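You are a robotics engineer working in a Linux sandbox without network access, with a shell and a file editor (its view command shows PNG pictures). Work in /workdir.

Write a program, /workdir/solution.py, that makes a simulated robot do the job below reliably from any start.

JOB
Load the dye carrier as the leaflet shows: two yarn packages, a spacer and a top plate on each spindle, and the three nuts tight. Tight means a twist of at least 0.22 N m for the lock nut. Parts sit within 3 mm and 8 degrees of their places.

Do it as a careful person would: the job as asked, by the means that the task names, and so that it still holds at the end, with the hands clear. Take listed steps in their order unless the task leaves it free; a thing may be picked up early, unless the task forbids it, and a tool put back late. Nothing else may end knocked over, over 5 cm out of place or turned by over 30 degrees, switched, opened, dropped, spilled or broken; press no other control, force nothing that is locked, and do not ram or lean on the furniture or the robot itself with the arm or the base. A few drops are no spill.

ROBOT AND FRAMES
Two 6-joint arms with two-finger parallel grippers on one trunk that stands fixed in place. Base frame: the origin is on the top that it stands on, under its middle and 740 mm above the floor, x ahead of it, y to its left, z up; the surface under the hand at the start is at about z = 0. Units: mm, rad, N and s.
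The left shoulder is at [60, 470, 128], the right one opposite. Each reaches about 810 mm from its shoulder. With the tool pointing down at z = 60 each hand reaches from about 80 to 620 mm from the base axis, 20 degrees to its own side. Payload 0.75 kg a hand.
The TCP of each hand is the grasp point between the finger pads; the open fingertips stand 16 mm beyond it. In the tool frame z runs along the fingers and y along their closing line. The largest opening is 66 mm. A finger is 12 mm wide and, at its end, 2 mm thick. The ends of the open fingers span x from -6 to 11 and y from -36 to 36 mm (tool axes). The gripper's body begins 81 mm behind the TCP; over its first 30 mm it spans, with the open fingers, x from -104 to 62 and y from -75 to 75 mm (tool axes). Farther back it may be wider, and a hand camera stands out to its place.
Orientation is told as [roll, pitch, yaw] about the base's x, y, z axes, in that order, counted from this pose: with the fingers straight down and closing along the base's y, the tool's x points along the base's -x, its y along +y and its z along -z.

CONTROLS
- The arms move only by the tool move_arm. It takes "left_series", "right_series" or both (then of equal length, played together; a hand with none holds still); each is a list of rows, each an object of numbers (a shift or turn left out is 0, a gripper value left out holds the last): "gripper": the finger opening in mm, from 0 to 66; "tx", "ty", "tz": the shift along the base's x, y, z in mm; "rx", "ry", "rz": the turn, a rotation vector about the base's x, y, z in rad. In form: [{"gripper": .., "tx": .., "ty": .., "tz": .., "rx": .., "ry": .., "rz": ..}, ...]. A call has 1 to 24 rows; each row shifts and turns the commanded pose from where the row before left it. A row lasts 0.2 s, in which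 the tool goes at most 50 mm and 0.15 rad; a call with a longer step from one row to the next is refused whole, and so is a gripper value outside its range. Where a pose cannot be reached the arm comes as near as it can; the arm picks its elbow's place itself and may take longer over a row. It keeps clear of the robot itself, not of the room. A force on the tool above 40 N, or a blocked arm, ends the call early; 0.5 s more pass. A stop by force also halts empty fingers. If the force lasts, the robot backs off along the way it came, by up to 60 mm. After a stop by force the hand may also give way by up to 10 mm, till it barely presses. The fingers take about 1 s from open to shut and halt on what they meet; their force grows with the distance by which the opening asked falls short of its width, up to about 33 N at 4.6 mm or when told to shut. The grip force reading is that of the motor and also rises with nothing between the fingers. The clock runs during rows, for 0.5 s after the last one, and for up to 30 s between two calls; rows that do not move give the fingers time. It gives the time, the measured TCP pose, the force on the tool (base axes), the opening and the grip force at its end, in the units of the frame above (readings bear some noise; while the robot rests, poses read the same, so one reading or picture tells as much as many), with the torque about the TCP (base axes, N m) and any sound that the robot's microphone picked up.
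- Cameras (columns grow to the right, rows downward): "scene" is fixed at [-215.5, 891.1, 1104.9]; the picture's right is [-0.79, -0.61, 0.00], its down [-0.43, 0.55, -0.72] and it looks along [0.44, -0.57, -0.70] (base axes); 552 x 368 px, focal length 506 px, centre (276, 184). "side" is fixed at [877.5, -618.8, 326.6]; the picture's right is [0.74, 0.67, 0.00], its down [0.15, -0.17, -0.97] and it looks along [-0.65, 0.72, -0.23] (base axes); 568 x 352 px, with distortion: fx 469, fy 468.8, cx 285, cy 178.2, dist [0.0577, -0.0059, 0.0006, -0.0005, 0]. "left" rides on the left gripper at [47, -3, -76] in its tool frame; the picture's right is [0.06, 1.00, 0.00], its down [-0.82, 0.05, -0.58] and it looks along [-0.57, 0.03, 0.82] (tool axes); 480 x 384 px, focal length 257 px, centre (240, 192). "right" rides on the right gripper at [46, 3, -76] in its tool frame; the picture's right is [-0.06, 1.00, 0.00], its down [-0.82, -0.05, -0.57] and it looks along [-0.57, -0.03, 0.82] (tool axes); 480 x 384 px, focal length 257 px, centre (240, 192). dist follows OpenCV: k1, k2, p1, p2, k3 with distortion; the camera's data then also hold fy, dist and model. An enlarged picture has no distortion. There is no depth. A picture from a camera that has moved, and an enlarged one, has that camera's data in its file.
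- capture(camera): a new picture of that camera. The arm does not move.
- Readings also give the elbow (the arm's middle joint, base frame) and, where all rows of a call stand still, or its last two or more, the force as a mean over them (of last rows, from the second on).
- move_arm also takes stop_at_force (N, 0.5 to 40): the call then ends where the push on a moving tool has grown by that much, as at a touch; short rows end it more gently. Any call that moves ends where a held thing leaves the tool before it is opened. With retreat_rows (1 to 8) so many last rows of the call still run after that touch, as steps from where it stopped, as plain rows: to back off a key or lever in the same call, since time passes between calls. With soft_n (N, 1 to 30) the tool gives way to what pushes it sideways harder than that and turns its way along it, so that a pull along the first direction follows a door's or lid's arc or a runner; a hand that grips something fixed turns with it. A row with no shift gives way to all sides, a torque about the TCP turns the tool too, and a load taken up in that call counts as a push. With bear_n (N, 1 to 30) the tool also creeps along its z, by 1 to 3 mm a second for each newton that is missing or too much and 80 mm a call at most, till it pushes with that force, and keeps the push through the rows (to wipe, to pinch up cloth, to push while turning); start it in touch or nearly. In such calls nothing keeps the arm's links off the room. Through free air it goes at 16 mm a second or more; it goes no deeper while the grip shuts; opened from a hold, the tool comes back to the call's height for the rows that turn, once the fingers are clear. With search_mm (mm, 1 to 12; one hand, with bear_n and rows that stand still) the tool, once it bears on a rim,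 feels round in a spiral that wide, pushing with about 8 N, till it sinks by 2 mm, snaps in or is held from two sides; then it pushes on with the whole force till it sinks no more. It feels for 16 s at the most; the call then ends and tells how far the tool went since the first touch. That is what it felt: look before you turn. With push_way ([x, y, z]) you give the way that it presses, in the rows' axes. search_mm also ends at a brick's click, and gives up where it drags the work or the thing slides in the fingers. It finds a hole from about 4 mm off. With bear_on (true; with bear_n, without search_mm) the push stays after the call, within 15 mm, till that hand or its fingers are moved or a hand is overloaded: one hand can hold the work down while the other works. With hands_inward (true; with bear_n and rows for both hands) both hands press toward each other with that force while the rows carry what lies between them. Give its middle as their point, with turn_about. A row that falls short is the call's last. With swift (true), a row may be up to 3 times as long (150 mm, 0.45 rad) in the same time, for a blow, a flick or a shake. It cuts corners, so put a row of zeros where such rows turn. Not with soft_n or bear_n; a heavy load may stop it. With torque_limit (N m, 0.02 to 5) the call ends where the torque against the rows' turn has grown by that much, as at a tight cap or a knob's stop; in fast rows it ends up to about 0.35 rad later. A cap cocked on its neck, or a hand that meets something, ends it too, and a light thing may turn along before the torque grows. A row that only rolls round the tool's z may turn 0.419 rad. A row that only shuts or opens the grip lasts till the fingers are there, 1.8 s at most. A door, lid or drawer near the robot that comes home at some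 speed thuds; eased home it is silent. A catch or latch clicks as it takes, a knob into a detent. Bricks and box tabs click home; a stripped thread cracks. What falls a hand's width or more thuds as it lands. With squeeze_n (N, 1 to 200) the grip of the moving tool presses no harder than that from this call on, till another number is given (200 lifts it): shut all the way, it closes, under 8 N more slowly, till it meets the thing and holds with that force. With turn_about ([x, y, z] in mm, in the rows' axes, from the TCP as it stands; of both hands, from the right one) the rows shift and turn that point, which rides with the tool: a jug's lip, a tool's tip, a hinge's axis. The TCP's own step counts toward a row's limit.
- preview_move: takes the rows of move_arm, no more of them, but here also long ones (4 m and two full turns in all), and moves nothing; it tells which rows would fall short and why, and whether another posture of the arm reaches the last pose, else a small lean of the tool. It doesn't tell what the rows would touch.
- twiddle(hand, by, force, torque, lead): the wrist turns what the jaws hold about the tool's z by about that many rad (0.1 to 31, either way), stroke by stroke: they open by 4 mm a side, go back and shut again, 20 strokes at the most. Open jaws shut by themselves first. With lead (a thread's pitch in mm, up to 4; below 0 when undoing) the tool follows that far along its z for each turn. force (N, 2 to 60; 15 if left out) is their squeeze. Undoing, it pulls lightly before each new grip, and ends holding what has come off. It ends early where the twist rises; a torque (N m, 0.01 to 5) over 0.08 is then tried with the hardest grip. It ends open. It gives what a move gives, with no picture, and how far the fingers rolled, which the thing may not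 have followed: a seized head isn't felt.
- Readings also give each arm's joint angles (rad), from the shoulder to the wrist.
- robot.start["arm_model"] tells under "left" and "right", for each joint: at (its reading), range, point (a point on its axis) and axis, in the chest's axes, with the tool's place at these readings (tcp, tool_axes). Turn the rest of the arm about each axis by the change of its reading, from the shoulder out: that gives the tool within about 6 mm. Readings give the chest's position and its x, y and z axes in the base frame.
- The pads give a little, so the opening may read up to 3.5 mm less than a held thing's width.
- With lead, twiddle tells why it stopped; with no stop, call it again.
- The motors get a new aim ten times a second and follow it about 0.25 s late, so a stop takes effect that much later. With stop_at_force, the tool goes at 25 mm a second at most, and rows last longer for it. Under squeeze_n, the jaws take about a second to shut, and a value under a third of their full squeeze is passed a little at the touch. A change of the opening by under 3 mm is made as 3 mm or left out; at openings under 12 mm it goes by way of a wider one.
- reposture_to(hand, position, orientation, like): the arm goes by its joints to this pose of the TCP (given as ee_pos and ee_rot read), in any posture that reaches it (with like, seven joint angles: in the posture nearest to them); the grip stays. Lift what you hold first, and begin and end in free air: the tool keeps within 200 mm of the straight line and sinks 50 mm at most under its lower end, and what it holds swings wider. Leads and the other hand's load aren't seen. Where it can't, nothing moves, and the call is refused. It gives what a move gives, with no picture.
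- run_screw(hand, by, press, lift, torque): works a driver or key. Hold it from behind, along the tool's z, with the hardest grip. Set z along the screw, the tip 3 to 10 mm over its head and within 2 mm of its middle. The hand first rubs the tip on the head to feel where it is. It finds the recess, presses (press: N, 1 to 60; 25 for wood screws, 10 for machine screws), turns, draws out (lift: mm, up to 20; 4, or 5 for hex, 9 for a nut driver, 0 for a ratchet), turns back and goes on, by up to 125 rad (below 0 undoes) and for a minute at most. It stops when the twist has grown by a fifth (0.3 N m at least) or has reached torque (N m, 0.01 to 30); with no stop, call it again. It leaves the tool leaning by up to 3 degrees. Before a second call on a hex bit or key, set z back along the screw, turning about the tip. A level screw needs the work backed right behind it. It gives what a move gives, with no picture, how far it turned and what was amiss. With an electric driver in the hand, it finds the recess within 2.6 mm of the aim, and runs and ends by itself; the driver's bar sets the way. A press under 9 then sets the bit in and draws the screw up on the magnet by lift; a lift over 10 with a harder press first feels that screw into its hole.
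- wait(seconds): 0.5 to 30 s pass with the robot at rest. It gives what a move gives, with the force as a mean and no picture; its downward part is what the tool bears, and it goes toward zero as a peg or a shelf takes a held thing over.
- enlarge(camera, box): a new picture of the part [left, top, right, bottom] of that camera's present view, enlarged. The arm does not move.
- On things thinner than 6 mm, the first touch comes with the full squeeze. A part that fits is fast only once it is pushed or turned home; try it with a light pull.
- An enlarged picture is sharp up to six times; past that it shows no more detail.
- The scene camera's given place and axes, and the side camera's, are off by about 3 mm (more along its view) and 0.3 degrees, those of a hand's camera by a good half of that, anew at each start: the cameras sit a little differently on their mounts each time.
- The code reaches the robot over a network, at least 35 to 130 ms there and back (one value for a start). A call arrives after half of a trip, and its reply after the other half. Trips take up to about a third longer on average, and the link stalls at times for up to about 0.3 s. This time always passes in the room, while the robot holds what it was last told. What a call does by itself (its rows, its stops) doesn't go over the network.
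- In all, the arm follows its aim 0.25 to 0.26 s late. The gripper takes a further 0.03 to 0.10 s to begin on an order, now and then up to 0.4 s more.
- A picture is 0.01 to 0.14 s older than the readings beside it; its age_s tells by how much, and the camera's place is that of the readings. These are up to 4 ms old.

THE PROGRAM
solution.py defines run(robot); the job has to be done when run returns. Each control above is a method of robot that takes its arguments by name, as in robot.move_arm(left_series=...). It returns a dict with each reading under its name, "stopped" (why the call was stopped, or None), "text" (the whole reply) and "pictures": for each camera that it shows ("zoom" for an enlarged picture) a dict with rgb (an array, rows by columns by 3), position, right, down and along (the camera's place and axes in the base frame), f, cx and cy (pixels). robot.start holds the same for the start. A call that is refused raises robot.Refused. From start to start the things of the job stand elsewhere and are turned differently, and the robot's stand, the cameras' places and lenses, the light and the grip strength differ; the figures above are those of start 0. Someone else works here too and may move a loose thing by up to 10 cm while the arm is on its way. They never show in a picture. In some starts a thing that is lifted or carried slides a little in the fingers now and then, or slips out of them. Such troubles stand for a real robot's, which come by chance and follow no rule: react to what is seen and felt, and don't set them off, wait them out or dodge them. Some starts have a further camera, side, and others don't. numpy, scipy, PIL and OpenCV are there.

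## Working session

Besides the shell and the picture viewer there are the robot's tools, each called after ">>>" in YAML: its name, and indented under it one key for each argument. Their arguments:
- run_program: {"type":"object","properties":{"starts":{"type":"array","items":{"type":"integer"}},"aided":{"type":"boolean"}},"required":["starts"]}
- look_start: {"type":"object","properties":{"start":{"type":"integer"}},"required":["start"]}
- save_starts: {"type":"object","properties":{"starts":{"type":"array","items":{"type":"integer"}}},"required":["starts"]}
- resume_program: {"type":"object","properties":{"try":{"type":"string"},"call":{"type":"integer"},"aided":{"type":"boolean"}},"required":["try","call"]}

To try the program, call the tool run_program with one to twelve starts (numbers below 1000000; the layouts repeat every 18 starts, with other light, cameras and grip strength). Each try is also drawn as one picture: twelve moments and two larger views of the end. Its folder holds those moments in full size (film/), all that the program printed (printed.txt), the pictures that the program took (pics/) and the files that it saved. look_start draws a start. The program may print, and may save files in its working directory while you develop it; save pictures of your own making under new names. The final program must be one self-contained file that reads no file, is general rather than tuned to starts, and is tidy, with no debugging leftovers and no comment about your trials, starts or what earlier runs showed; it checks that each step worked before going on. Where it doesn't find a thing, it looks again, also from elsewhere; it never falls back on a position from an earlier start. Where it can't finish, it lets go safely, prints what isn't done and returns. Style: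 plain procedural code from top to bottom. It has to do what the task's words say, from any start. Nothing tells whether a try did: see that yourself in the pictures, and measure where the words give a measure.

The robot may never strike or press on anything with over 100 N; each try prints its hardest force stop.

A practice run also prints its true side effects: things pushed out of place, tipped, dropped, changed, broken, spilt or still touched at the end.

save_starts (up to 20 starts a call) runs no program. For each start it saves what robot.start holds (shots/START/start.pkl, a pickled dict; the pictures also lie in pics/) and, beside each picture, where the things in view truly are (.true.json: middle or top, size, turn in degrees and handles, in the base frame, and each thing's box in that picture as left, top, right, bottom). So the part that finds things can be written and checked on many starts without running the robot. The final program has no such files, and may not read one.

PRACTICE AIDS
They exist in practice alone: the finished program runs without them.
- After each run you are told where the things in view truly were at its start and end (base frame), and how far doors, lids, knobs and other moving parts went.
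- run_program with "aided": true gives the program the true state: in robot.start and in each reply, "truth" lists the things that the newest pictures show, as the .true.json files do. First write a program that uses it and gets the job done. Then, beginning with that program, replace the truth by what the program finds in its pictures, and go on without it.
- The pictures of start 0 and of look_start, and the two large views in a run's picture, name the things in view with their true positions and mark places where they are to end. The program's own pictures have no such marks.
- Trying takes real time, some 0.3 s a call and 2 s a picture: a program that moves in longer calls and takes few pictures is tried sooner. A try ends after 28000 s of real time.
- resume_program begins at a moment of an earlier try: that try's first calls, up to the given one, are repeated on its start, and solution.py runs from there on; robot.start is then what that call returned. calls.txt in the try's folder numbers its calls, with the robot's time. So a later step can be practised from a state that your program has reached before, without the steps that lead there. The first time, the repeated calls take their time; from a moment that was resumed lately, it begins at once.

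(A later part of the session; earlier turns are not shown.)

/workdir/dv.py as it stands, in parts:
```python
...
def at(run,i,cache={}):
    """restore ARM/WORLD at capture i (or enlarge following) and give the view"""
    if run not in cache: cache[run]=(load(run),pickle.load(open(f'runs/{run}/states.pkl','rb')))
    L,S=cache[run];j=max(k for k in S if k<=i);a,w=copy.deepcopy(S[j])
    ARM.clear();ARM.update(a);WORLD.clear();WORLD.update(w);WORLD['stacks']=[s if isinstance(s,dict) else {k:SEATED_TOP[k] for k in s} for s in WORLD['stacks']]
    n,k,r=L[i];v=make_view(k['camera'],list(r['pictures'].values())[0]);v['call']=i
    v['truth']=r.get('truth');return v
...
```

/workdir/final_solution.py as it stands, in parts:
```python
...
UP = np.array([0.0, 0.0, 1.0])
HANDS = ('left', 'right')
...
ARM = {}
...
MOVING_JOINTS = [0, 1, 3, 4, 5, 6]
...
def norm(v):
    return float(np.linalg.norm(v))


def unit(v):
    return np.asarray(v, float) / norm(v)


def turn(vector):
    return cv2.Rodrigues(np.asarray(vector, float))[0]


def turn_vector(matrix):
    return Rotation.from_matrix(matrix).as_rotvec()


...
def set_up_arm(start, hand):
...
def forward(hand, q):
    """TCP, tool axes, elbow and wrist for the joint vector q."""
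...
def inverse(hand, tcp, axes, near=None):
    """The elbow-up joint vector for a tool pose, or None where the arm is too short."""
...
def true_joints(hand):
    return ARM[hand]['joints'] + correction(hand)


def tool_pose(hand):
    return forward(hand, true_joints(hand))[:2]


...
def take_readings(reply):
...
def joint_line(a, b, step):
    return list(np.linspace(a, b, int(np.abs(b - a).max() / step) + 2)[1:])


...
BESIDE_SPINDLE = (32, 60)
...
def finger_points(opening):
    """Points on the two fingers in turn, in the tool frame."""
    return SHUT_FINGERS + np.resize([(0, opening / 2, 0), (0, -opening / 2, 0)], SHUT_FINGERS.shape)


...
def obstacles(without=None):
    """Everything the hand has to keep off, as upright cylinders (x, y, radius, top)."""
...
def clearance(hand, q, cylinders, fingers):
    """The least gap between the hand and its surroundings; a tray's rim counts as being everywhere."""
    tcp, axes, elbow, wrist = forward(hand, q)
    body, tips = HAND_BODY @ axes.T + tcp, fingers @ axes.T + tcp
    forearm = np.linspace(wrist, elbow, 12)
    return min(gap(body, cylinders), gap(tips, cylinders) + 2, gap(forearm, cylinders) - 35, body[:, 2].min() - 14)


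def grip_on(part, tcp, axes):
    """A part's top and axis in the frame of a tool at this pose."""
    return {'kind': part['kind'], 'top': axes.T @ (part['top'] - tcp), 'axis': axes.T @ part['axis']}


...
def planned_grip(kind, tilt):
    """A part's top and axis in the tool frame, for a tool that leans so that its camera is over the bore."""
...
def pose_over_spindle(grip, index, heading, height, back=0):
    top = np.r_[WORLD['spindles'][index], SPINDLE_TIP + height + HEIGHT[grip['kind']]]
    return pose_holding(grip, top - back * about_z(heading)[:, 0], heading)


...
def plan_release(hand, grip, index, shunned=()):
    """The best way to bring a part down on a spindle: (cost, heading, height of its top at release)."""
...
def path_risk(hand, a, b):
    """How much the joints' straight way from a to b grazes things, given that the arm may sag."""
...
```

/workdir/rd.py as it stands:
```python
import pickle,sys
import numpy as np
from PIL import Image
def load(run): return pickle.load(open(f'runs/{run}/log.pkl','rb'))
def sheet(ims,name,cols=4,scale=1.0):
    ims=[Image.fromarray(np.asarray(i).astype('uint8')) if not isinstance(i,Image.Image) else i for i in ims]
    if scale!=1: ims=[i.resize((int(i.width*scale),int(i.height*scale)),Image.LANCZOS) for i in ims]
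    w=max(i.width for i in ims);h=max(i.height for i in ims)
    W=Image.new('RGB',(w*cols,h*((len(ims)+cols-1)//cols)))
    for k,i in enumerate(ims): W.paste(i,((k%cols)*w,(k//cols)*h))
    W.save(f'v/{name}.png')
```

```bash
cd /workdir; export PYTHONPATH=$PYTHONPATH:/workdir OMP_NUM_THREADS=1; cat > t_fs.py <<'E'
from dv import *
run='033_start50012';L=load(run)
v=at(run,222);h='right';a=true_joints(h);held=copy.deepcopy(ARM[h]['held']);print(ARM[h]['held'],a,ARM[h]['offsets'])
grip=planned_grip('spacer',np.radians(30))
ARM[h]['held']=grip_on(dict(kind='spacer',top=np.array([315.17,-236.41,104.]),axis=UP),*tool_pose(h))
for sh in ([],[1.35]):
    c,hd,ht=plan_release(h,ARM[h]['held'],2,sh);b=inverse(h,*pose_over_spindle(ARM[h]['held'],2,hd,*BESIDE_SPINDLE))
    print(c,hd,b,path_risk(h,a,b))
    cyl=obstacles();fp=finger_points(44.8)
    for q in joint_line(a,b,0.12):
        t,ax,e,w=forward(h,q);print(t,round(clearance(h,q,cyl,fp),1),w,e)
for i in range(222,226): print(L[i][0],L[i][1],L[i][2].get('t'),L[i][2].get('right_ft_force'))
E
python3 t_fs.py; for r in runs/026_start1013 runs/032_*; do echo $r; awk '{d=$2-p; if($4=="reposture_to" && d<0.9) printf "%s(%.1f after %s %.1f) ", $1, d, pk, pd; p=$2; pk=$4; pd=d} END{print ""}' $r/calls.txt; done; python3 - <<'E'
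import json
for n in ('290_right','297_right'):
    print(json.load(open(f'/workdir/runs/032_start50012/pics/{n}.json')))
E
```

```text
{'kind': 'spacer', 'top': array([ 0.25, -0.  , 10.57]), 'axis': array([ 0.5 , -0.  , -0.87])} [ 1.   -0.14  2.24 -0.6   0.84 -1.78] [ 0.04  0.01 -0.01 -0.07 -0.01  0.07]
3.198131700797732 1.346156471177025 [ 1.06 -0.25  1.92  0.17  0.96  2.8 ] 0
[ 307.64 -235.02  113.14] 64.0 [ 208.8  -237.01  286.67] [  68.11 -457.45  433.57]
[ 306.02 -232.34  115.08] 64.0 [ 208.83 -236.12  289.51] [  67.66 -458.11  433.61]
[ 304.36 -229.62  117.07] 64.0 [ 208.84 -235.26  292.36] [  67.22 -458.77  433.64]
[ 302.66 -226.88  119.09] 64.0 [ 208.82 -234.43  295.23] [  66.77 -459.43  433.67]
[ 300.92 -224.1   121.17] 64.0 [ 208.79 -233.62  298.11] [  66.33 -460.09  433.71]
[ 299.14 -221.3   123.3 ] 64.0 [ 208.75 -232.84  301.01] [  65.89 -460.76  433.74]
[ 297.32 -218.46  125.47] 59.6 [ 208.68 -232.08  303.91] [  65.46 -461.42  433.76]
[ 295.46 -215.61  127.7 ] 51.7 [ 208.59 -231.35  306.83] [  65.02 -462.09  433.79]
[ 293.56 -212.72  129.98] 47.2 [ 208.49 -230.65  309.77] [  64.59 -462.76  433.81]
[ 291.63 -209.82  132.31] 46.7 [ 208.37 -229.97  312.71] [  64.16 -463.43  433.83]
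[ 289.66 -206.89  134.7 ] 46.2 [ 208.23 -229.32  315.67] [  63.73 -464.1   433.85]
[ 287.65 -203.95  137.15] 42.9 [ 208.07 -228.69  318.64] [  63.3  -464.78  433.87]
[ 285.6  -200.98  139.65] 45.0 [ 207.89 -228.09  321.62] [  62.88 -465.45  433.88]
[ 283.51 -198.    142.22] 52.1 [ 207.7  -227.52  324.61] [  62.46 -466.13  433.9 ]
[ 281.39 -195.01  144.85] 58.3 [ 207.48 -226.97  327.61] [  62.04 -466.8   433.91]
[ 279.23 -192.    147.54] 64.0 [ 207.25 -226.46  330.62] [  61.62 -467.48  433.92]
[ 277.03 -188.99  150.3 ] 64.0 [ 207.   -225.97  333.64] [  61.21 -468.16  433.92]
[ 274.79 -185.96  153.13] 64.0 [ 206.74 -225.51  336.67] [  60.79 -468.84  433.93]
[ 272.52 -182.93  156.02] 58.8 [ 206.45 -225.07  339.71] [  60.38 -469.53  433.93]
[ 270.21 -179.9   158.97] 56.5 [ 206.15 -224.67  342.76] [  59.97 -470.21  433.93]
[ 267.86 -176.86  162.  ] 59.0 [ 205.83 -224.29  345.81] [  59.57 -470.9   433.93]
[ 265.48 -173.83  165.1 ] 60.8 [ 205.49 -223.94  348.88] [  59.16 -471.58  433.92]
[ 263.06 -170.79  168.27] 61.9 [ 205.14 -223.62  351.95] [  58.76 -472.27  433.92]
[ 260.61 -167.76  171.51] 63.9 [ 204.77 -223.33  355.03] [  58.36 -472.96  433.91]
[ 258.11 -164.74  174.82] 59.8 [ 204.38 -223.07  358.11] [  57.97 -473.65  433.9 ]
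[ 255.59 -161.73  178.21] 54.6 [ 203.97 -222.84  361.21] [  57.57 -474.34  433.89]
[ 253.02 -158.73  181.68] 52.9 [ 203.55 -222.63  364.31] [  57.18 -475.04  433.87]
[ 250.42 -155.74  185.21] 53.4 [ 203.11 -222.46  367.41] [  56.79 -475.73  433.86]
[ 247.79 -152.78  188.83] 52.3 [ 202.65 -222.32  370.52] [  56.4  -476.43  433.84]
[ 245.12 -149.83  192.52] 54.8 [ 202.18 -222.2   373.63] [  56.02 -477.12  433.82]
[ 242.42 -146.9   196.29] 54.9 [ 201.69 -222.12  376.75] [  55.63 -477.82  433.8 ]
[ 239.68 -144.    200.13] 55.5 [ 201.18 -222.06  379.88] [  55.25 -478.52  433.77]
[ 236.9  -141.12  204.06] 56.6 [ 200.66 -222.04  383.01] [  54.87 -479.22  433.75]
[ 234.1  -138.28  208.06] 57.5 [ 200.12 -222.05  386.14] [  54.5  -479.92  433.72]
[ 231.26 -135.46  212.14] 57.2 [ 199.56 -222.08  389.27] [  54.12 -480.63  433.69]
[ 228.38 -132.69  216.3 ] 56.0 [ 198.99 -222.15  392.41] [  53.75 -481.33  433.65]
[ 225.47 -129.95  220.53] 54.9 [ 198.4  -222.25  395.55] [  53.38 -482.04  433.62]
[ 222.53 -127.25  224.85] 53.9 [ 197.8  -222.38  398.7 ] [  53.01 -482.74  433.58]
[ 219.56 -124.6   229.24] 51.7 [ 197.18 -222.54  401.84] [  52.65 -483.45  433.54]
6.89899794533037 2.2188210971741897 [0.79 0.11 1.52 0.53 1.45 1.67] 0
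[ 309.35 -235.7   112.84] 64.0 [ 213.16 -234.8   287.85] [  70.1  -454.63  433.38]
[ 309.25 -233.49  114.46] 64.0 [ 217.57 -231.79  291.88] [  71.67 -452.5   433.21]
[ 308.94 -231.06  116.14] 64.0 [ 221.99 -228.9   295.92] [  73.27 -450.38  433.02]
[ 308.45 -228.38  117.89] 64.0 [ 226.43 -226.11  299.97] [  74.9  -448.29  432.8 ]
[ 307.79 -225.46  119.73] 64.0 [ 230.87 -223.43  304.03] [  76.56 -446.23  432.56]
[ 306.96 -222.31  121.68] 55.3 [ 235.32 -220.86  308.1 ] [  78.25 -444.19  432.3 ]
[ 305.99 -218.92  123.76] 48.0 [ 239.78 -218.4   312.18] [  79.97 -442.17  432.01]
[ 304.89 -215.29  125.99] 48.6 [ 244.23 -216.06  316.26] [  81.72 -440.18  431.7 ]
[ 303.68 -211.44  128.38] 46.0 [ 248.69 -213.82  320.36] [  83.49 -438.22  431.37]
[ 302.36 -207.37  130.95] 41.8 [ 253.14 -211.69  324.45] [  85.3  -436.28  431.02]
[ 300.97 -203.1   133.72] 45.3 [ 257.59 -209.67  328.56] [  87.13 -434.37  430.64]
[ 299.5  -198.63  136.71] 54.3 [ 262.03 -207.76  332.66] [  88.98 -432.49  430.24]
[ 297.97 -193.99  139.92] 64.0 [ 266.47 -205.97  336.77] [  90.87 -430.64  429.82]
[ 296.4  -189.18  143.38] 64.0 [ 270.89 -204.28  340.88] [  92.78 -428.81  429.38]
[ 294.79 -184.22  147.09] 57.8 [ 275.3  -202.7   344.99] [  94.71 -427.01  428.91]
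[ 293.16 -179.14  151.07] 51.9 [ 279.69 -201.23  349.09] [  96.67 -425.24  428.42]
[ 291.52 -173.94  155.32] 53.9 [ 284.07 -199.87  353.2 ] [  98.65 -423.5   427.91]
[ 289.89 -168.67  159.85] 59.0 [ 288.42 -198.62  357.3 ] [ 100.66 -421.79  427.37]
[ 288.26 -163.32  164.68] 64.0 [ 292.76 -197.48  361.39] [ 102.69 -420.11  426.82]
[ 286.64 -157.94  169.8 ] 58.5 [ 297.07 -196.45  365.48] [ 104.74 -418.46  426.23]
[ 285.05 -152.55  175.22] 52.2 [ 301.36 -195.53  369.57] [ 106.82 -416.85  425.63]
[ 283.5  -147.16  180.94] 52.0 [ 305.62 -194.71  373.64] [ 108.92 -415.26  425.01]
[ 281.97 -141.81  186.96] 53.7 [ 309.85 -194.    377.71] [ 111.04 -413.71  424.36]
[ 280.49 -136.51  193.29] 53.8 [ 314.04 -193.4   381.76] [ 113.18 -412.18  423.69]
[ 279.06 -131.3   199.91] 56.3 [ 318.2  -192.9   385.81] [ 115.34 -410.69  423.  ]
[ 277.68 -126.21  206.82] 57.5 [ 322.33 -192.51  389.84] [ 117.52 -409.23  422.28]
[ 276.34 -121.25  214.02] 55.8 [ 326.42 -192.22  393.86] [ 119.72 -407.81  421.55]
[ 275.06 -116.46  221.5 ] 54.2 [ 330.47 -192.03  397.86] [ 121.94 -406.42  420.79]
[ 273.84 -111.85  229.24] 51.7 [ 334.48 -191.95  401.84] [ 124.18 -405.06  420.01]
capture {'camera': 'right'} None None
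reposture_to {'hand': 'right', 'position': [217.9672212173241, -128.58952134671335, 247.3534319604204], 'orientation': [-0.038596187714348584, 0.5993111361924917, -1.801488066796436], 'like': [1.0253009036086336, -0.294594205136546, 0.0, 1.9331330748791657, 0.2619631791926854, 0.9537153044883454, 2.7230192303006517]} 320.8 [3.0, 3.7, 2.1]
wait {'seconds': 0.5} 321.9 [3.4, 2.7, 2.2]
capture {'camera': 'right'} None None
runs/026_start1013
539(0.8 after move_arm 1.8) 692(0.8 after move_arm 6.6) 808(0.8 after move_arm 3.6) 
runs/032_start20016
791(0.8 after move_arm 7.5) 
runs/032_start30010

runs/032_start40002
744(0.7 after move_arm 3.7) 
runs/032_start50012
260(0.7 after reposture_to 2.6) 
{'position': [312.7, -249.1, 197.2], 'right': [-0.0679, -0.9975, -0.0198], 'down': [-0.9878, 0.0644, 0.1422], 'along': [-0.1405, 0.0292, -0.9897], 'f': 257.0, 'cx': 240.0, 'cy': 192.0, 'age_s': 0.019}
{'position': [280.5, -117.5, 329.9], 'right': [0.8089, 0.588, -0.0042], 'down': [0.5878, -0.8088, -0.0198], 'along': [-0.0151, 0.0135, -0.9998], 'f': 257.0, 'cx': 240.0, 'cy': 192.0, 'age_s': 0.015}
```

```bash
cd /workdir; cat > solution.py <<'E'
def run(robot):
    print(robot.start['text'][:1500])
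    for c in ('scene', 'right', 'left'):
        robot.capture(camera=c)
E
```

```text
(no output)
```

>>> resume_program:
  try: "032_start50012"
  call: 259
  aided: true

```text
start 50012: the program ran to its end; ended at 371 s after 3 calls; force stops 1, the hardest at 40 N; side effects: pc spacer1 is still touched; pc base is still touched; picture: runs/034_start50012/film.png
truly, at the start (base frame, mm): dye carrier middle [262.0, -9.0, 90.0], turned -90.0 degrees; cotton package middle [338.0, 351.0, 35.0], turned -87.0 degrees; spacer middle [290.0, -177.0, 10.0], turned -88.0 degrees; polyester package middle [215.0, 403.0, 25.0], turned 142.0 degrees; top plate middle [372.0, -174.0, 12.0], turned -88.0 degrees; cotton package middle [239.0, 306.0, 35.0], turned 144.0 degrees; spacer middle [312.0, -238.0, 10.0], turned 94.0 degrees; polyester package middle [343.0, 268.0, 27.0], turned -87.0 degrees; top plate middle [374.0, -254.0, 12.0], turned -88.0 degrees; cotton package middle [385.0, 189.0, 35.0], turned 160.0 degrees; spacer middle [295.0, -337.0, 10.0], turned -88.0 degrees; polyester package middle [189.0, 158.0, 28.0], turned 92.0 degrees; top plate middle [377.0, -334.0, 12.0], turned -88.0 degrees; lock nut middle [185.0, -164.0, 13.0], turned -141.0 degrees; lock nut middle [141.0, -253.0, 8.0], turned -78.0 degrees; lock nut middle [184.0, -314.0, 13.0], turned 137.0 degrees
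truly, at the end (base frame, mm): dye carrier middle [262.0, -9.0, 90.0], turned -90.0 degrees; cotton package middle [234.0, 41.0, 62.0], turned -107.0 degrees; spacer middle [321.0, -9.0, 97.0], turned -94.0 degrees; polyester package middle [215.0, 403.0, 25.0], turned 141.0 degrees; top plate middle [371.0, -176.0, 12.0], turned -88.0 degrees; cotton package middle [320.0, -8.0, 62.0], turned 121.0 degrees; spacer middle [296.0, -212.0, 131.0], turned 16.0 degrees; polyester package middle [342.0, 268.0, 27.0], turned -87.0 degrees; top plate middle [373.0, -256.0, 12.0], turned -88.0 degrees; cotton package middle [234.0, -59.0, 62.0], turned 121.0 degrees; spacer middle [233.0, 41.0, 97.0], turned 165.0 degrees; polyester package middle [188.0, 158.0, 28.0], turned 92.0 degrees; top plate middle [376.0, -336.0, 12.0], turned -88.0 degrees; lock nut middle [183.0, -166.0, 13.0], turned -141.0 degrees; lock nut middle [141.0, -253.0, 8.0], turned -78.0 degrees; lock nut middle [183.0, -316.0, 13.0], turned 137.0 degrees
t: 370.9
left_ee_pos: [251.2, 469.6, 267.3]
left_ee_rot: [-0.006, -0.026, -0.038]
left_ft_force: [0.4, 0.4, 2.0]
left_ft_torque: [0.04, 0.15, 0.0]
left_gripper_width: 65.9
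left_grip_force: 0.1
left_joint angles: [-0.005, -0.56, 0.0, 1.951, 0.007, 1.726, -0.044]
left_elbow: [-48.9, 468.9, 414.1]
right_ee_pos: [288.2, -212.9, 140.3]
right_ee_rot: [-0.042, 0.523, 1.744]
right_ft_force: [8.9, 7.1, 1.0]
right_ft_torque: [0.04, 0.43, -1.09]
right_gripper_width: 44.8
right_grip_force: 26.6
right_joint angles: [1.049, 0.22, 0.0, 1.674, -0.36, 1.637, -0.658]
right_elbow: [120.9, -362.9, 408.0]
chest position: [0.1, 0.0, 128.0]
chest axes: [[1.0, 0.0, 0.0], [0.0, 1.0, 0.0], [0.0, 0.0, 1.0]]
stops so far: 1, the hardest at 40 N
stopped (right hand): the force on the tool passed its limit at 40 N (the readings are from after the stop); the commanded pose is now the measured one
```

```bash
cd /workdir; cp solution_v9.py solution.py; ls runs/034*/pics | tail
```

```text
293_scene.json
293_scene.png
294_right.json
294_right.png
295_left.json
295_left.png
```

View /workdir/runs/034_start50012/film.png

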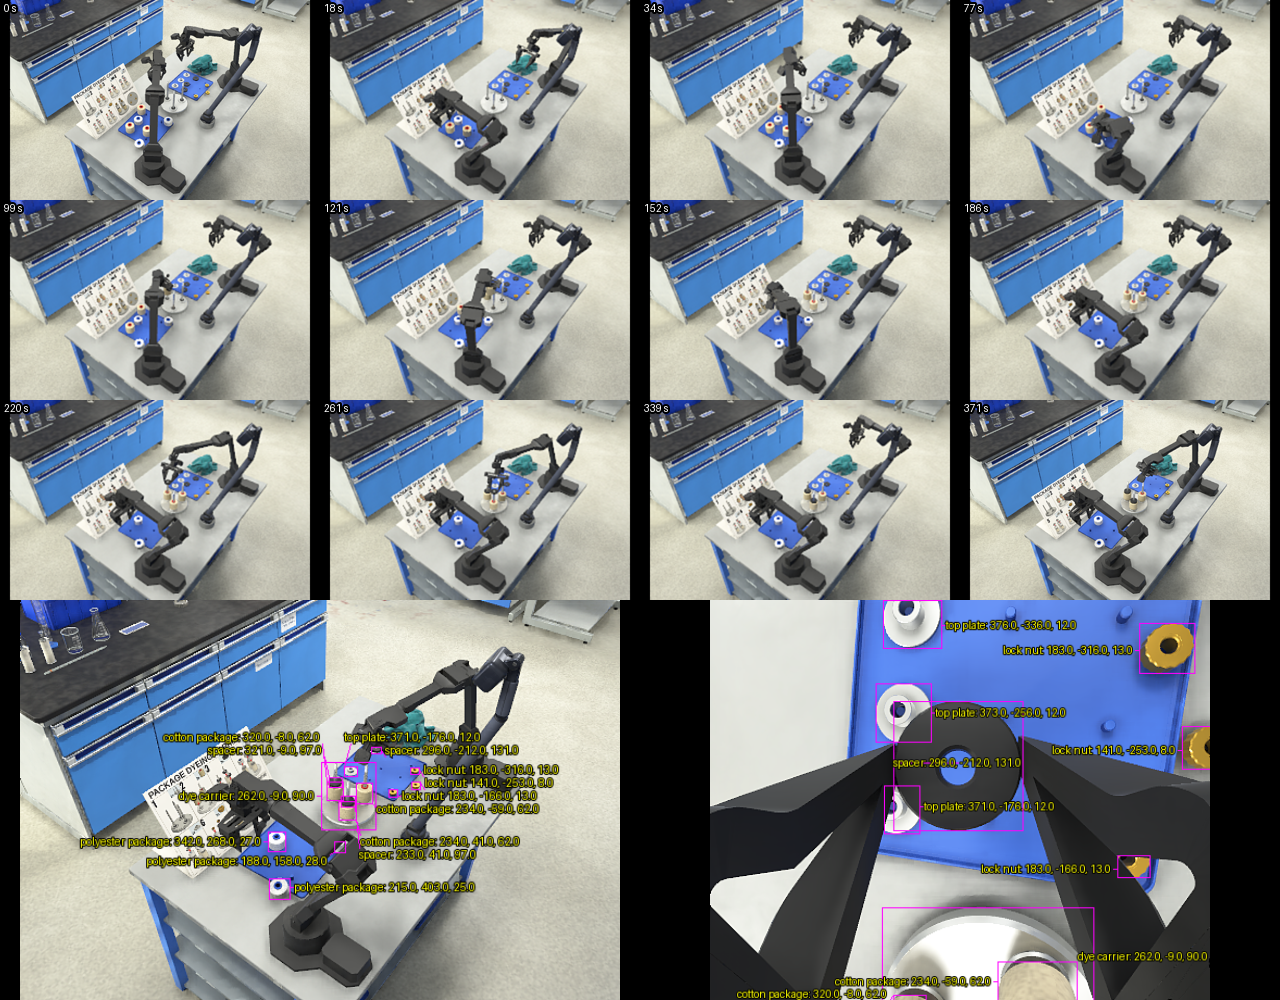

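```bash
cd /workdir; export PYTHONPATH=$PYTHONPATH:/workdir OMP_NUM_THREADS=1; cat > t_rep.py <<'E'
from dv import *
rows=[]
for run in ['033_start50012','024_start72','024_start76','024_start80','023_start56']:
    L=load(run);st=L[0][2]
    for h in HANDS: set_up_arm(st,h)
    t=0;prev=None
    for i,(n,k,r) in enumerate(L):
        if n=='reposture_to':
            h=k['hand'];a=ARM[h]['joints'].copy();b=np.array(k['like'])[MOVING_JOINTS]*ARM[h]['signs']
            A,B=forward(h,a),forward(h,b)
            rows.append((r['t']-t,np.abs(b-a).max(),int(np.abs(b-a).argmax()),norm(A[0]-B[0]),norm(turn_vector(B[1]@A[1].T)),prev,run,i,b-a,r['text'].split('\n')[-1][:0]+' | '.join(l for l in r['text'].split('\n') if not re.match(r'(t:|left_|right_|chest)',l))[:150]) if (re:=__import__('re')) else 0)
        if 'left_joint angles' in r: take_readings(r)
        t=r.get('t') or t;prev=n
pickle.dump(rows,open('v/rep.pkl','wb'))
from collections import Counter
print(Counter(r[-1] for r in rows).most_common(8))
for r in sorted([r for r in rows if r[5]=='reposture_to'],key=lambda r:r[1]): print('%.2f dq %.2f j%d dx %3.0f dr %.2f'%r[:5],r[6],r[7],r[8])
E
python3 t_rep.py | cut -c1-200 | head -130
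```

```text
[('', 358)]
0.90 dq 0.10 j4 dx   9 dr 0.05 023_start56 281 [ 0.   -0.03  0.08  0.01 -0.1  -0.02]
0.90 dq 0.14 j4 dx  38 dr 0.03 024_start76 278 [-0.    0.    0.11  0.01 -0.14 -0.  ]
1.20 dq 0.38 j2 dx 130 dr 0.25 024_start76 6 [-0.02 -0.3   0.38  0.16  0.11  0.01]
1.20 dq 0.40 j2 dx 153 dr 0.25 024_start80 6 [-0.04 -0.38  0.4   0.16  0.17 -0.01]
1.30 dq 0.42 j4 dx 140 dr 0.03 024_start72 162 [ 0.    0.15  0.34 -0.14 -0.42  0.27]
1.30 dq 0.43 j2 dx  66 dr 0.05 024_start72 564 [-0.   -0.12  0.43  0.02 -0.35 -0.07]
1.20 dq 0.46 j4 dx 132 dr 0.01 024_start76 460 [ 0.    0.13  0.36  0.16 -0.46 -0.25]
1.30 dq 0.50 j2 dx 167 dr 0.11 024_start76 429 [-0.    0.07  0.5  -0.   -0.46 -0.  ]
1.40 dq 0.50 j5 dx 130 dr 0.29 024_start80 241 [-0.49  0.29 -0.19 -0.14  0.15 -0.5 ]
1.30 dq 0.51 j4 dx 173 dr 0.04 033_start50012 198 [ 0.    0.11  0.47 -0.   -0.51  0.27]
1.40 dq 0.51 j5 dx 131 dr 0.26 023_start56 467 [-0.49  0.27 -0.19 -0.13  0.15 -0.51]
1.30 dq 0.52 j5 dx 123 dr 0.28 024_start72 225 [-0.49  0.27 -0.19 -0.13  0.14 -0.52]
1.40 dq 0.57 j4 dx 181 dr 0.05 024_start80 502 [-0.01  0.14  0.47 -0.02 -0.57 -0.23]
1.40 dq 0.60 j2 dx 236 dr 0.75 033_start50012 124 [-0.45  0.37 -0.6  -0.08  0.29  0.19]
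1.50 dq 0.61 j2 dx 236 dr 0.69 024_start80 109 [-0.46  0.37 -0.61 -0.06  0.3   0.12]
1.40 dq 0.62 j2 dx 183 dr 0.12 024_start72 337 [ 0.    0.02  0.62 -0.09 -0.5  -0.23]
1.50 dq 0.62 j2 dx 180 dr 0.15 023_start56 268 [ 0.    0.01  0.62  0.01 -0.49  0.02]
1.50 dq 0.65 j2 dx 180 dr 0.25 033_start50012 6 [-0.24 -0.5   0.65  0.16  0.03 -0.2 ]
1.60 dq 0.65 j2 dx 234 dr 0.25 023_start56 6 [-0.27 -0.65  0.65  0.17  0.19 -0.23]
1.60 dq 0.67 j5 dx 157 dr 0.26 023_start56 25 [-0.64  0.22 -0.15 -0.17  0.13 -0.67]
1.60 dq 0.67 j5 dx 158 dr 0.26 024_start80 25 [-0.65  0.21 -0.15 -0.16  0.14 -0.67]
1.50 dq 0.68 j5 dx 157 dr 0.26 024_start72 25 [-0.65  0.22 -0.15 -0.16  0.13 -0.68]
1.50 dq 0.68 j5 dx 159 dr 0.26 024_start76 25 [-0.65  0.21 -0.15 -0.16  0.14 -0.68]
1.40 dq 0.68 j5 dx 159 dr 0.26 033_start50012 25 [-0.65  0.21 -0.15 -0.16  0.14 -0.68]
1.50 dq 0.71 j5 dx 177 dr 0.30 024_start72 582 [-0.67  0.34 -0.25 -0.17  0.12 -0.71]
1.60 dq 0.75 j2 dx 190 dr 0.29 024_start76 179 [-0.   -0.05  0.75 -0.02 -0.41 -0.04]
1.70 dq 0.76 j4 dx 229 dr 0.04 023_start56 451 [ 0.    0.14  0.64  0.11 -0.76 -0.16]
1.40 dq 0.76 j5 dx 174 dr 0.30 023_start56 166 [ 0.43  0.19 -0.27 -0.38 -0.25  0.76]
1.30 dq 0.79 j5 dx 259 dr 1.05 024_start76 350 [ 0.32  0.36 -0.43  0.31 -0.19 -0.79]
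1.70 dq 0.82 j2 dx 229 dr 0.25 024_start72 6 [-0.26 -0.67  0.82  0.16  0.04 -0.23]
1.70 dq 0.83 j2 dx  88 dr 0.58 024_start76 498 [-0.22  0.54 -0.83  0.13  0.8  -0.02]
1.50 dq 0.84 j5 dx 267 dr 0.11 033_start50012 112 [ 0.67 -0.08  0.55 -0.4  -0.3   0.84]
1.50 dq 0.84 j5 dx 268 dr 0.11 024_start80 97 [ 0.67 -0.09  0.56 -0.39 -0.3   0.84]
1.40 dq 0.86 j5 dx 263 dr 1.07 024_start72 177 [ 0.28  0.44 -0.55  0.32 -0.15 -0.86]
2.00 dq 1.07 j1 dx 314 dr 1.30 024_start76 216 [-0.83  1.07 -0.66  0.2   0.12  0.35]
2.00 dq 1.08 j1 dx 321 dr 1.17 024_start72 244 [ 0.82  1.08 -0.64 -0.12  0.08 -0.23]
2.10 dq 1.12 j5 dx 358 dr 0.12 024_start80 182 [-0.71 -0.32  1.11  0.05 -0.25 -1.12]
2.10 dq 1.16 j1 dx 336 dr 1.44 023_start56 124 [ 0.93  1.16 -0.74 -0.26  0.21 -0.38]
1.90 dq 1.19 j5 dx 262 dr 0.87 024_start76 337 [-0.03 -0.35  1.01 -0.49 -0.32  1.19]
1.90 dq 1.36 j5 dx 355 dr 2.12 024_start76 57 [-0.53  0.15 -0.16 -0.13 -0.89  1.36]
1.80 dq 1.36 j5 dx 155 dr 1.18 024_start80 481 [ 0.3   0.15 -0.05 -0.38 -0.72  1.36]
2.00 dq 1.56 j5 dx 305 dr 1.55 033_start50012 139 [ 0.52  0.48  0.25  0.71 -0.83  1.56]
2.00 dq 1.57 j5 dx 305 dr 1.55 024_start80 127 [ 0.53  0.48  0.24  0.71 -0.82  1.57]
2.10 dq 1.63 j5 dx 278 dr 1.98 023_start56 105 [-0.14  0.28 -0.08 -0.3  -1.    1.63]
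2.20 dq 1.65 j5 dx 219 dr 1.63 023_start56 434 [ 0.3   0.11  0.1  -0.39 -1.03  1.65]
2.10 dq 1.68 j5 dx 304 dr 1.54 024_start76 127 [ 0.57  0.47  0.25  0.61 -0.83  1.68]
2.10 dq 1.72 j5 dx 196 dr 2.13 023_start56 217 [ 0.05  0.32  0.32 -0.59 -0.81 -1.72]
2.10 dq 1.76 j5 dx 344 dr 3.12 024_start76 310 [ 1.06  0.61  0.04 -0.6  -0.85 -1.76]
2.10 dq 1.77 j5 dx 237 dr 2.04 024_start72 283 [-0.14  0.44  0.21 -0.6  -0.84 -1.77]
2.00 dq 1.78 j5 dx 191 dr 1.73 024_start72 538 [ 0.15  0.15 -0.2  -0.24 -0.77  1.78]
2.10 dq 1.84 j5 dx 253 dr 1.35 024_start80 468 [-0.25 -0.24  0.92  0.42 -0.01 -1.84]
2.20 dq 1.85 j5 dx 353 dr 1.72 024_start72 127 [ 0.6   0.64  0.03  0.65 -0.88  1.85]
2.20 dq 1.86 j5 dx 318 dr 1.82 024_start80 348 [ 0.5   0.61  0.08  0.59 -0.9   1.86]
2.20 dq 1.93 j5 dx 386 dr 3.04 024_start72 371 [ 0.99  0.77 -0.16 -0.62 -0.93 -1.93]
2.30 dq 2.03 j5 dx 237 dr 2.54 024_start76 228 [-0.35 -0.09  0.4  -0.04 -1.07  2.03]
2.30 dq 2.05 j5 dx 291 dr 1.73 024_start80 501 [-0.43 -0.45  0.55  0.29  0.78 -2.05]
2.40 dq 2.07 j5 dx 440 dr 2.89 023_start56 299 [ 1.01  0.86 -0.29 -0.55 -0.95 -2.07]
2.30 dq 2.09 j5 dx 192 dr 2.33 024_start72 349 [-0.07 -0.02  0.22 -0.22 -1.08  2.09]
2.40 dq 2.16 j5 dx 227 dr 1.86 024_start80 288 [ 0.2  -0.15  0.57 -0.3   0.39  2.16]
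2.40 dq 2.17 j5 dx 329 dr 2.48 023_start56 326 [-0.29  0.09  0.49 -0.32  0.51  2.17]
2.40 dq 2.20 j5 dx 390 dr 2.47 024_start76 365 [-0.4  -0.29  1.14 -0.28  0.02  2.2 ]
2.30 dq 2.22 j5 dx 479 dr 2.94 024_start76 243 [ 0.63 -0.79  1.44 -0.21  0.28 -2.22]
2.40 dq 2.23 j5 dx 287 dr 1.94 023_start56 421 [-0.25 -0.16  0.92  0.3   0.3  -2.23]
2.60 dq 2.39 j5 dx 285 dr 1.96 023_start56 388 [-0.41  0.12  0.48  0.21  0.5  -2.39]
2.70 dq 2.56 j5 dx 263 dr 2.05 024_start80 436 [-0.48  0.1   0.35  0.04  0.59 -2.56]
2.80 dq 2.65 j5 dx 509 dr 2.29 024_start72 601 [ 1.32  0.91 -0.78 -0.29 -0.63 -2.65]
2.80 dq 2.73 j5 dx 362 dr 2.48 024_start72 643 [-0.11 -0.43  1.39 -0.22 -0.05 -2.73]
2.80 dq 2.80 j5 dx 387 dr 2.98 024_start72 198 [-0.5  -0.25  1.09  0.02  0.22  2.8 ]
2.80 dq 2.83 j5 dx 447 dr 2.34 024_start72 282 [-1.12 -0.76  0.58  0.14  0.7   2.83]
2.90 dq 2.84 j5 dx 444 dr 1.87 023_start56 486 [ 1.09  0.61 -0.37  0.2  -0.85  2.84]
2.80 dq 2.84 j5 dx 424 dr 2.28 024_start76 215 [-1.15 -0.61  0.39  0.15  0.74  2.84]
2.90 dq 2.85 j5 dx 499 dr 1.93 023_start56 503 [-1.11 -0.74  0.47 -0.24  0.99 -2.85]
2.80 dq 2.85 j5 dx 246 dr 2.85 024_start72 489 [ 0.04  0.1  -0.13  0.17 -1.11  2.85]
2.80 dq 2.86 j5 dx 287 dr 3.13 024_start76 398 [-0.25  0.01  0.54  0.12  0.48  2.86]
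2.90 dq 2.87 j5 dx 217 dr 3.13 024_start76 442 [ 0.22  0.07  0.19 -0.16 -1.11 -2.87]
2.90 dq 2.90 j5 dx 428 dr 2.28 024_start76 719 [ 1.11  1.02 -1.14 -0.    0.12 -2.9 ]
2.90 dq 2.90 j5 dx 518 dr 1.78 024_start72 581 [-1.12 -1.13  1.46 -0.15  0.17 -2.9 ]
2.90 dq 2.90 j5 dx 452 dr 1.95 024_start72 672 [-1.03 -0.79  0.63 -0.13  0.66 -2.9 ]
2.90 dq 2.90 j5 dx 409 dr 1.99 024_start72 673 [-0.9   1.22 -1.48 -0.01  0.25 -2.9 ]
3.00 dq 2.90 j5 dx 435 dr 2.29 024_start72 870 [ 1.09  1.18 -1.39 -0.    0.2  -2.9 ]
2.90 dq 2.90 j5 dx 443 dr 2.22 023_start56 123 [ 1.17 -0.65  0.45 -0.12  0.71 -2.9 ]
2.90 dq 2.90 j5 dx 402 dr 2.21 024_start80 818 [ 1.17  0.89 -0.92  0.    0.02 -2.9 ]
2.90 dq 2.90 j5 dx 434 dr 1.71 024_start80 678 [-1.19  0.96 -1.04 -0.    0.05 -2.9 ]
3.00 dq 2.91 j5 dx 409 dr 1.99 023_start56 504 [-0.92  1.07 -1.22 -0.    0.14 -2.91]
2.90 dq 2.91 j5 dx 472 dr 2.25 024_start72 370 [ 1.14 -0.85  0.75 -0.14  0.6  -2.91]
2.90 dq 2.91 j5 dx 436 dr 1.89 024_start76 611 [-1.01  1.22 -1.48 -0.    0.24 -2.91]
3.00 dq 2.92 j5 dx 182 dr 2.96 023_start56 280 [-0.38 -0.13  0.13  0.22 -1.02  2.92]
2.90 dq 2.93 j5 dx 188 dr 2.97 024_start76 428 [-0.03 -0.05  0.01  0.13  0.93  2.93]
2.90 dq 2.93 j5 dx 259 dr 2.79 024_start72 476 [-0.13  0.21  0.32 -0.12  0.6  -2.93]
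3.20 dq 3.33 j5 dx 310 dr 2.62 024_start72 106 [-0.36  0.43 -0.21  0.15 -1.02  3.33]
3.30 dq 3.35 j5 dx 315 dr 3.07 023_start56 187 [-0.24  0.17  0.38 -0.32  0.6  -3.35]
3.20 dq 3.37 j5 dx 287 dr 2.66 024_start72 94 [ 0.25 -0.26  0.68 -0.14  0.35 -3.37]
3.30 dq 3.55 j5 dx 249 dr 2.86 033_start50012 197 [ 0.03 -0.4   0.59 -0.89  0.3  -3.55]
3.40 dq 3.60 j5 dx 271 dr 2.84 024_start80 374 [-0.16  0.24  0.23 -0.45  0.48 -3.6 ]
3.50 dq 3.67 j5 dx 278 dr 2.83 024_start72 403 [-0.14  0.1   0.37 -0.49  0.49 -3.67]
3.40 dq 3.68 j5 dx 388 dr 3.02 024_start72 435 [-0.4  -0.15  0.76 -0.55  0.26 -3.68]
3.40 dq 3.74 j5 dx 286 dr 2.27 024_start72 525 [-0.18 -0.26  1.08  0.52  0.07  3.74]
3.50 dq 3.75 j5 dx 413 dr 3.00 024_start80 406 [-0.48 -0.01  0.73 -0.51  0.18 -3.75]
3.70 dq 3.96 j5 dx 332 dr 2.59 023_start56 358 [-0.23  0.15  0.42 -0.59  0.34 -3.96]
4.70 dq 5.37 j5 dx 263 dr 0.66 024_start76 459 [-0.17 -0.86  1.    0.45 -0.04  5.37]
5.00 dq 5.81 j5 dx  80 dr 0.67 024_start80 531 [-0.06  0.63 -1.06 -0.12  0.9  -5.81]
```

```bash
cd /workdir; export PYTHONPATH=$PYTHONPATH:/workdir OMP_NUM_THREADS=1; cat > t_rep2.py <<'E'
from dv import *
V=np.array([.9,.9,.9,.9,.9,1.42])
def cart(h,a,b,n=60):
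    A,B=forward(h,a),forward(h,b);s=turn_vector(B[1]@A[1].T)
    for spin in (s,s-2*np.pi*unit(s+1e-9)):
        P=[a]
        for t in np.linspace(0,1,n+1)[1:]:
            q=inverse(h,A[0]+t*(B[0]-A[0]),turn(t*spin)@A[1],P[-1])
            if q is None: break
            P.append(q)
        if len(P)==n+1 and abs(P[-1]-b).max()<.05: return np.array(P)
rows=[]
for run in ['033_start50012']+[r.split('/')[1] for r in sorted(glob.glob('runs/02[234]_*'))]:
    L=load(run);st=L[0][2]
    for h in HANDS: set_up_arm(st,h)
    t=0;prev=None
    for i,(n,k,r) in enumerate(L):
        if n=='reposture_to' and not r['stopped']:
            h=k['hand'];a=ARM[h]['joints'].copy();b=np.array(k['like'])[MOVING_JOINTS]*ARM[h]['signs']
            P=cart(h,a,b)
            rows.append((r['t']-t,(abs(b-a)/V).max(),None if P is None else (abs(np.diff(P,axis=0))/V).max(axis=1).sum(),None if P is None else (abs(np.diff(P,axis=0)).sum(axis=0)/V).max(),prev,run,i,a,b,h))
        if 'left_joint angles' in r: take_readings(r)
        t=r.get('t') or t;prev=n
pickle.dump(rows,open('v/rep.pkl','wb'))
R=[r for r in rows if r[4]=='reposture_to']
print(len(rows),len(R),sum(r[2] is None for r in R))
R2=[r for r in R if r[2] is not None and r[2]>r[1]+.35]
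for r in sorted(R2,key=lambda r:r[2]-r[1])[::-1][:40]: print('took %.2f joint %.2f cart %.2f %.2f'%(r[0]-.85,*r[1:4]),r[5],r[6],r[7],r[8])
print('slow')
for r in sorted(R,key=lambda r:r[1]-r[0])[:15]: print('took %.2f joint %.2f'%(r[0]-.85,r[1]),r[2:4],r[5],r[6],r[7],r[8])
E
python3 t_rep2.py | cut -c1-220
```

```text
1427 400 19
took 1.95 joint 1.83 cart 3.03 1.87 024_start75 499 [ 1.2   0.5   0.64 -0.1   1.36 -2.58] [-0.02 -0.6   1.98  0.04  1.73  0.02]
took 2.55 joint 2.00 cart 3.19 2.05 024_start78 160 [ 0.01 -0.56  1.98  0.02  1.79 -0.05] [-1.22  0.7   0.55  0.22  1.32  2.78]
took 2.15 joint 1.94 cart 3.03 2.00 024_start78 501 [ 0.01 -0.58  1.98  0.01  1.74 -0.03] [ 1.25  0.42  1.07 -0.23  0.99 -2.78]
took 1.95 joint 1.87 cart 2.84 1.87 024_start72 601 [-0.03 -0.58  1.99  0.06  1.75  0.  ] [ 1.29  0.32  1.2  -0.23  1.11 -2.65]
took 2.25 joint 2.07 cart 3.03 2.10 023_start67 516 [ 1.04  0.53  0.63 -0.21  1.31 -2.94] [ 0.03 -0.59  1.97 -0.07  1.72  0.  ]
took 1.95 joint 2.06 cart 3.01 2.07 024_start89 348 [-1.18  0.47  0.95  0.15  1.18  2.93] [-0.01 -0.58  1.98  0.03  1.71 -0.  ]
took 2.15 joint 2.07 cart 3.01 2.08 024_start89 129 [-1.18  0.5   0.89  0.14  1.23  2.94] [-0.01 -0.57  1.97  0.03  1.71 -0.  ]
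took 2.15 joint 2.05 cart 2.90 2.06 023_start63 141 [-1.03  0.55  0.81  0.09  1.14  2.9 ] [ 0.03 -0.58  1.97 -0.06  1.75 -0.02]
took 2.05 joint 2.04 cart 2.89 2.04 023_start56 123 [-1.19  0.08  1.53  0.15  0.99  2.91] [-0.02 -0.57  1.97  0.02  1.7   0.01]
took 1.95 joint 2.00 cart 2.78 2.00 024_start76 215 [ 1.15  0.04  1.58 -0.16  1.   -2.81] [-0.   -0.57  1.97 -0.02  1.74  0.04]
took 1.95 joint 1.99 cart 2.76 1.99 024_start75 226 [ 1.12  0.22  1.33 -0.1   1.05 -2.81] [-0.02 -0.58  1.98  0.03  1.73  0.02]
took 2.05 joint 2.05 cart 2.78 2.05 024_start75 317 [-1.13  0.23  1.33  0.09  1.08  2.89] [ 0.02 -0.57  1.97 -0.05  1.74 -0.02]
took 2.15 joint 2.04 cart 2.76 2.04 024_start78 314 [-1.15  0.03  1.6   0.17  1.07  2.83] [ 0.   -0.57  1.98  0.02  1.79 -0.06]
took 1.95 joint 2.04 cart 2.75 2.04 024_start78 127 [-1.15  0.03  1.59  0.16  1.08  2.84] [ 0.01 -0.57  1.98  0.02  1.79 -0.06]
took 2.05 joint 2.05 cart 2.75 2.05 024_start72 370 [-1.12  0.28  1.22  0.08  1.15  2.9 ] [ 0.02 -0.57  1.97 -0.06  1.75 -0.01]
took 1.95 joint 1.99 cart 2.69 1.99 024_start72 282 [ 1.09  0.18  1.4  -0.08  1.05 -2.82] [-0.03 -0.58  1.97  0.06  1.75  0.01]
took 1.95 joint 1.99 cart 2.68 1.99 023_start67 145 [-1.09  0.27  1.25  0.17  1.11  2.87] [-0.   -0.56  1.96 -0.01  1.72  0.04]
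took 1.15 joint 1.19 cart 1.87 1.19 023_start67 366 [ 0.03 -0.58  1.98 -0.07  1.72  0.  ] [ 1.07  0.24  1.8  -0.79  0.87 -1.69]
took 1.55 joint 1.46 cart 2.07 1.46 023_start56 299 [-0.01 -0.57  1.98 -0.02  1.76  0.  ] [ 1.    0.29  1.68 -0.57  0.81 -2.07]
took 1.25 joint 1.23 cart 1.79 1.23 024_start88 311 [ 0.   -0.56  1.97 -0.05  1.75  0.04] [ 1.06  0.05  2.   -0.64  0.9  -1.71]
took 2.05 joint 2.02 cart 2.58 2.02 022_start37 329 [-1.03 -0.07  1.72  0.1   0.99  2.9 ] [ 0.02 -0.58  1.99 -0.05  1.73  0.03]
took 2.05 joint 2.01 cart 2.56 2.01 022_start37 136 [-1.02 -0.06  1.7   0.09  1.    2.88] [ 0.02 -0.58  1.99 -0.05  1.73  0.03]
took 1.25 joint 1.24 cart 1.77 1.24 024_start76 310 [-0.01 -0.56  1.97 -0.02  1.74  0.04] [ 1.05  0.05  2.01 -0.62  0.9  -1.72]
took 2.05 joint 2.04 cart 2.55 2.04 024_start89 671 [-0.01 -0.58  1.98  0.03  1.71  0.  ] [-1.05  0.66  0.48  0.03  1.96 -2.9 ]
took 1.55 joint 1.63 cart 2.12 1.63 023_start67 618 [ 0.   -0.56  1.96 -0.    1.72  0.05] [-0.98  0.68  0.49  0.36  1.85 -1.21]
took 1.35 joint 1.36 cart 1.84 1.36 024_start72 371 [-0.03 -0.57  1.98  0.07  1.75  0.01] [ 0.96  0.2   1.82 -0.56  0.82 -1.92]
took 1.75 joint 1.64 cart 2.12 1.64 023_start63 495 [ 0.02 -0.57  1.99 -0.05  1.74 -0.02] [-0.95  0.7   0.51  0.33  1.51 -0.74]
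took 1.45 joint 1.41 cart 1.89 1.41 024_start75 318 [-0.02 -0.58  1.99  0.04  1.73  0.01] [ 0.96  0.2   1.81 -0.5   0.83 -1.99]
took 1.45 joint 1.51 cart 1.98 1.51 022_start51 595 [-0.02 -0.58  1.99 -0.02  1.69  0.03] [-0.96  0.64  0.63  0.35  1.4  -0.69]
took 2.05 joint 2.05 cart 2.51 2.05 024_start76 611 [ 0.01 -0.57  1.97 -0.04  1.71 -0.03] [-1.    0.65  0.49 -0.04  1.95 -2.94]
took 3.35 joint 3.38 cart 3.85 3.38 024_start88 463 [1.19 0.28 0.94 0.18 1.4  2.74] [ 0.69 -0.09  2.18 -0.58  0.69 -2.06]
took 1.55 joint 1.53 cart 1.99 1.53 022_start51 644 [-0.02 -0.57  2.   -0.02  1.68  0.04] [-0.97  0.64  0.62  0.36  1.4  -0.69]
took 2.15 joint 2.04 cart 2.50 2.04 022_start41 817 [-0.04 -0.58  1.98  0.09  1.72 -0.01] [-0.97  0.65  0.51  0.09  1.97 -2.92]
took 1.25 joint 1.24 cart 1.70 1.24 022_start41 191 [-0.   -0.57  1.96 -0.01  1.73 -0.  ] [ 0.99  0.08  1.98 -0.58  0.87 -1.76]
took 2.15 joint 2.05 cart 2.50 2.05 024_start78 548 [ 0.   -0.56  1.98  0.03  1.79 -0.05] [-0.93  0.65  0.51  0.03  2.03 -2.96]
took 2.05 joint 2.05 cart 2.49 2.05 022_start48 749 [ 0.02 -0.57  1.96  0.01  1.73  0.06] [ 1.07  0.63  0.53  0.01  1.96 -2.85]
took 2.05 joint 2.04 cart 2.47 2.04 024_start72 673 [ 0.02 -0.57  1.97 -0.04  1.74 -0.01] [-0.88  0.65  0.49 -0.05  1.99 -2.91]
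took 1.45 joint 1.43 cart 1.85 1.43 022_start41 130 [-0.97  0.58  0.67 -0.19  1.27 -2.73] [ 0.08  0.03  1.95 -0.56  1.26 -1.23]
took 1.65 joint 1.63 cart 2.05 1.63 022_start41 816 [ 0.85  0.69  0.5  -0.02  1.61  0.17] [-0.01 -0.58  1.97  0.02  1.76  0.04]
took 2.35 joint 2.05 cart 2.45 2.05 022_start37 613 [-0.01 -0.57  1.97  0.03  1.74 -0.01] [ 1.1   0.6   0.61  0.03  1.94 -2.91]
slow
took 2.55 joint 2.00 (np.float64(3.1878512080753416), np.float64(2.047735666748774)) 024_start78 160 [ 0.01 -0.56  1.98  0.02  1.79 -0.05] [-1.22  0.7   0.55  0.22  1.32  2.78]
took 2.35 joint 2.05 (np.float64(2.4508225028904023), np.float64(2.048345339186094)) 022_start37 613 [-0.01 -0.57  1.97  0.03  1.74 -0.01] [ 1.1   0.6   0.61  0.03  1.94 -2.91]
took 1.65 joint 1.36 (np.float64(1.3642259478784757), np.float64(1.3619396179629633)) 022_start37 330 [-0.01 -0.58  1.98  0.03  1.74 -0.  ] [0.52 0.22 1.78 0.57 0.88 1.93]
took 1.75 joint 1.51 (np.float64(1.611946791300068), np.float64(1.5057727607898432)) 022_start37 396 [ 1.02  0.59  0.61 -0.08  1.43 -2.93] [ 0.73  0.46  1.35 -0.39  1.7  -0.8 ]
took 2.05 joint 1.83 (np.float64(1.8281277847696376), np.float64(1.8258249963403397)) 023_start67 536 [ 0.03 -0.58  1.98 -0.07  1.72  0.  ] [0.87 0.41 1.12 0.27 1.01 2.59]
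took 2.15 joint 1.94 (np.float64(3.028835229476802), np.float64(1.998103541724906)) 024_start78 501 [ 0.01 -0.58  1.98  0.01  1.74 -0.03] [ 1.25  0.42  1.07 -0.23  0.99 -2.78]
took 1.35 joint 1.16 (np.float64(1.3507436812366154), np.float64(1.1596759690864253)) 023_start56 434 [0.84 0.3  0.98 0.56 2.16 1.13] [1.14 0.41 1.08 0.17 1.13 2.78]
took 1.75 joint 1.57 (np.float64(1.611041054632671), np.float64(1.5681982160047432)) 023_start61 495 [ 0.65  0.1   1.49 -0.26  1.97 -0.56] [ 1.16 -0.06  1.68 -0.14  0.93 -2.78]
took 1.55 joint 1.37 (np.float64(1.4544534544293688), np.float64(1.3717904577763238)) 024_start78 128 [-0.01 -0.57  1.96  0.    1.72 -0.01] [0.73 0.15 1.88 0.58 0.81 1.94]
took 2.25 joint 2.07 (np.float64(3.029323633838567), np.float64(2.0954560605836114)) 023_start67 516 [ 1.04  0.53  0.63 -0.21  1.31 -2.94] [ 0.03 -0.59  1.97 -0.07  1.72  0.  ]
took 1.65 joint 1.48 (np.float64(1.4819414211052047), np.float64(1.481941421105205)) 024_start86 353 [-0.02 -0.57  1.97  0.01  1.74 -0.04] [0.42 0.19 1.8  0.51 0.8  2.07]
took 4.25 joint 4.09 (None, None) 022_start37 527 [1.1  0.56 0.52 0.19 1.51 2.89] [ 1.1   0.57  0.59  0.03  1.96 -2.91]
took 1.85 joint 1.69 (np.float64(1.7522578001389661), np.float64(1.68769555413227)) 022_start41 55 [-0.87 -0.04  1.51  0.06  2.1  -0.37] [-0.96  0.28  1.24 -0.16  0.98 -2.76]
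took 1.85 joint 1.69 (np.float64(1.8458626072209865), np.float64(1.6935262220405434)) 023_start67 486 [0.95 0.43 0.95 0.19 2.16 0.41] [0.93 0.32 1.21 0.12 0.92 2.82]
took 0.95 joint 0.80 (np.float64(0.997862695413382), np.float64(0.7983392865342687)) 023_start61 111 [-0.74  0.29  1.16  0.72  1.82  1.44] [-1.24  0.44  0.99  0.37  1.1   2.57]
```

```bash
cd /workdir; export PYTHONPATH=$PYTHONPATH:/workdir OMP_NUM_THREADS=1; cat > t_rep3.py <<'E'
from dv import *
exec(open('t_rep2.py').read().split('rows=[]')[0])
for f in sorted(glob.glob('runs/*/log.pkl')):
    run=f.split('/')[1]
    try:
        L=load(run);st=L[0][2]
        if 'arm_model' not in st: continue
        for h in HANDS: set_up_arm(st,h)
    except Exception as e: continue
    for i,(n,k,r) in enumerate(L):
        if n=='reposture_to' and r['stopped'] and 'like' in k:
            h=k['hand'];a=ARM[h]['joints'].copy();b=np.array(k['like'])[MOVING_JOINTS]*ARM[h]['signs']
            s=np.array(r[h+'_joint angles'])[MOVING_JOINTS]*ARM[h]['signs']
            J=np.linspace(a,b,200);dj=abs(J-s).max(axis=1);P=cart(h,a,b,200)
            print(run,i,r['stopped'][:50],'| joint off %.2f at %.2f'%(dj.min(),dj.argmin()/200),'cart off',None if P is None else round(abs(P-s).max(axis=1).min(),2),a,b,s)
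        if isinstance(r,dict) and 'left_joint angles' in r: take_readings(r)
E
time python3 t_rep3.py | cut -c1-260
```

```text
030_start6007 162 stopped (right hand): the held thing left the tool | joint off 0.28 at 0.96 cart off 0.22 [1.05 0.28 1.76 0.44 1.47 0.88] [ 0.95  0.19  1.91  0.66  1.42 -2.22] [ 1.    0.04  2.06  0.59  1.13 -1.84]
real	0m16.026s
user	0m3.502s
sys	0m11.583s
```

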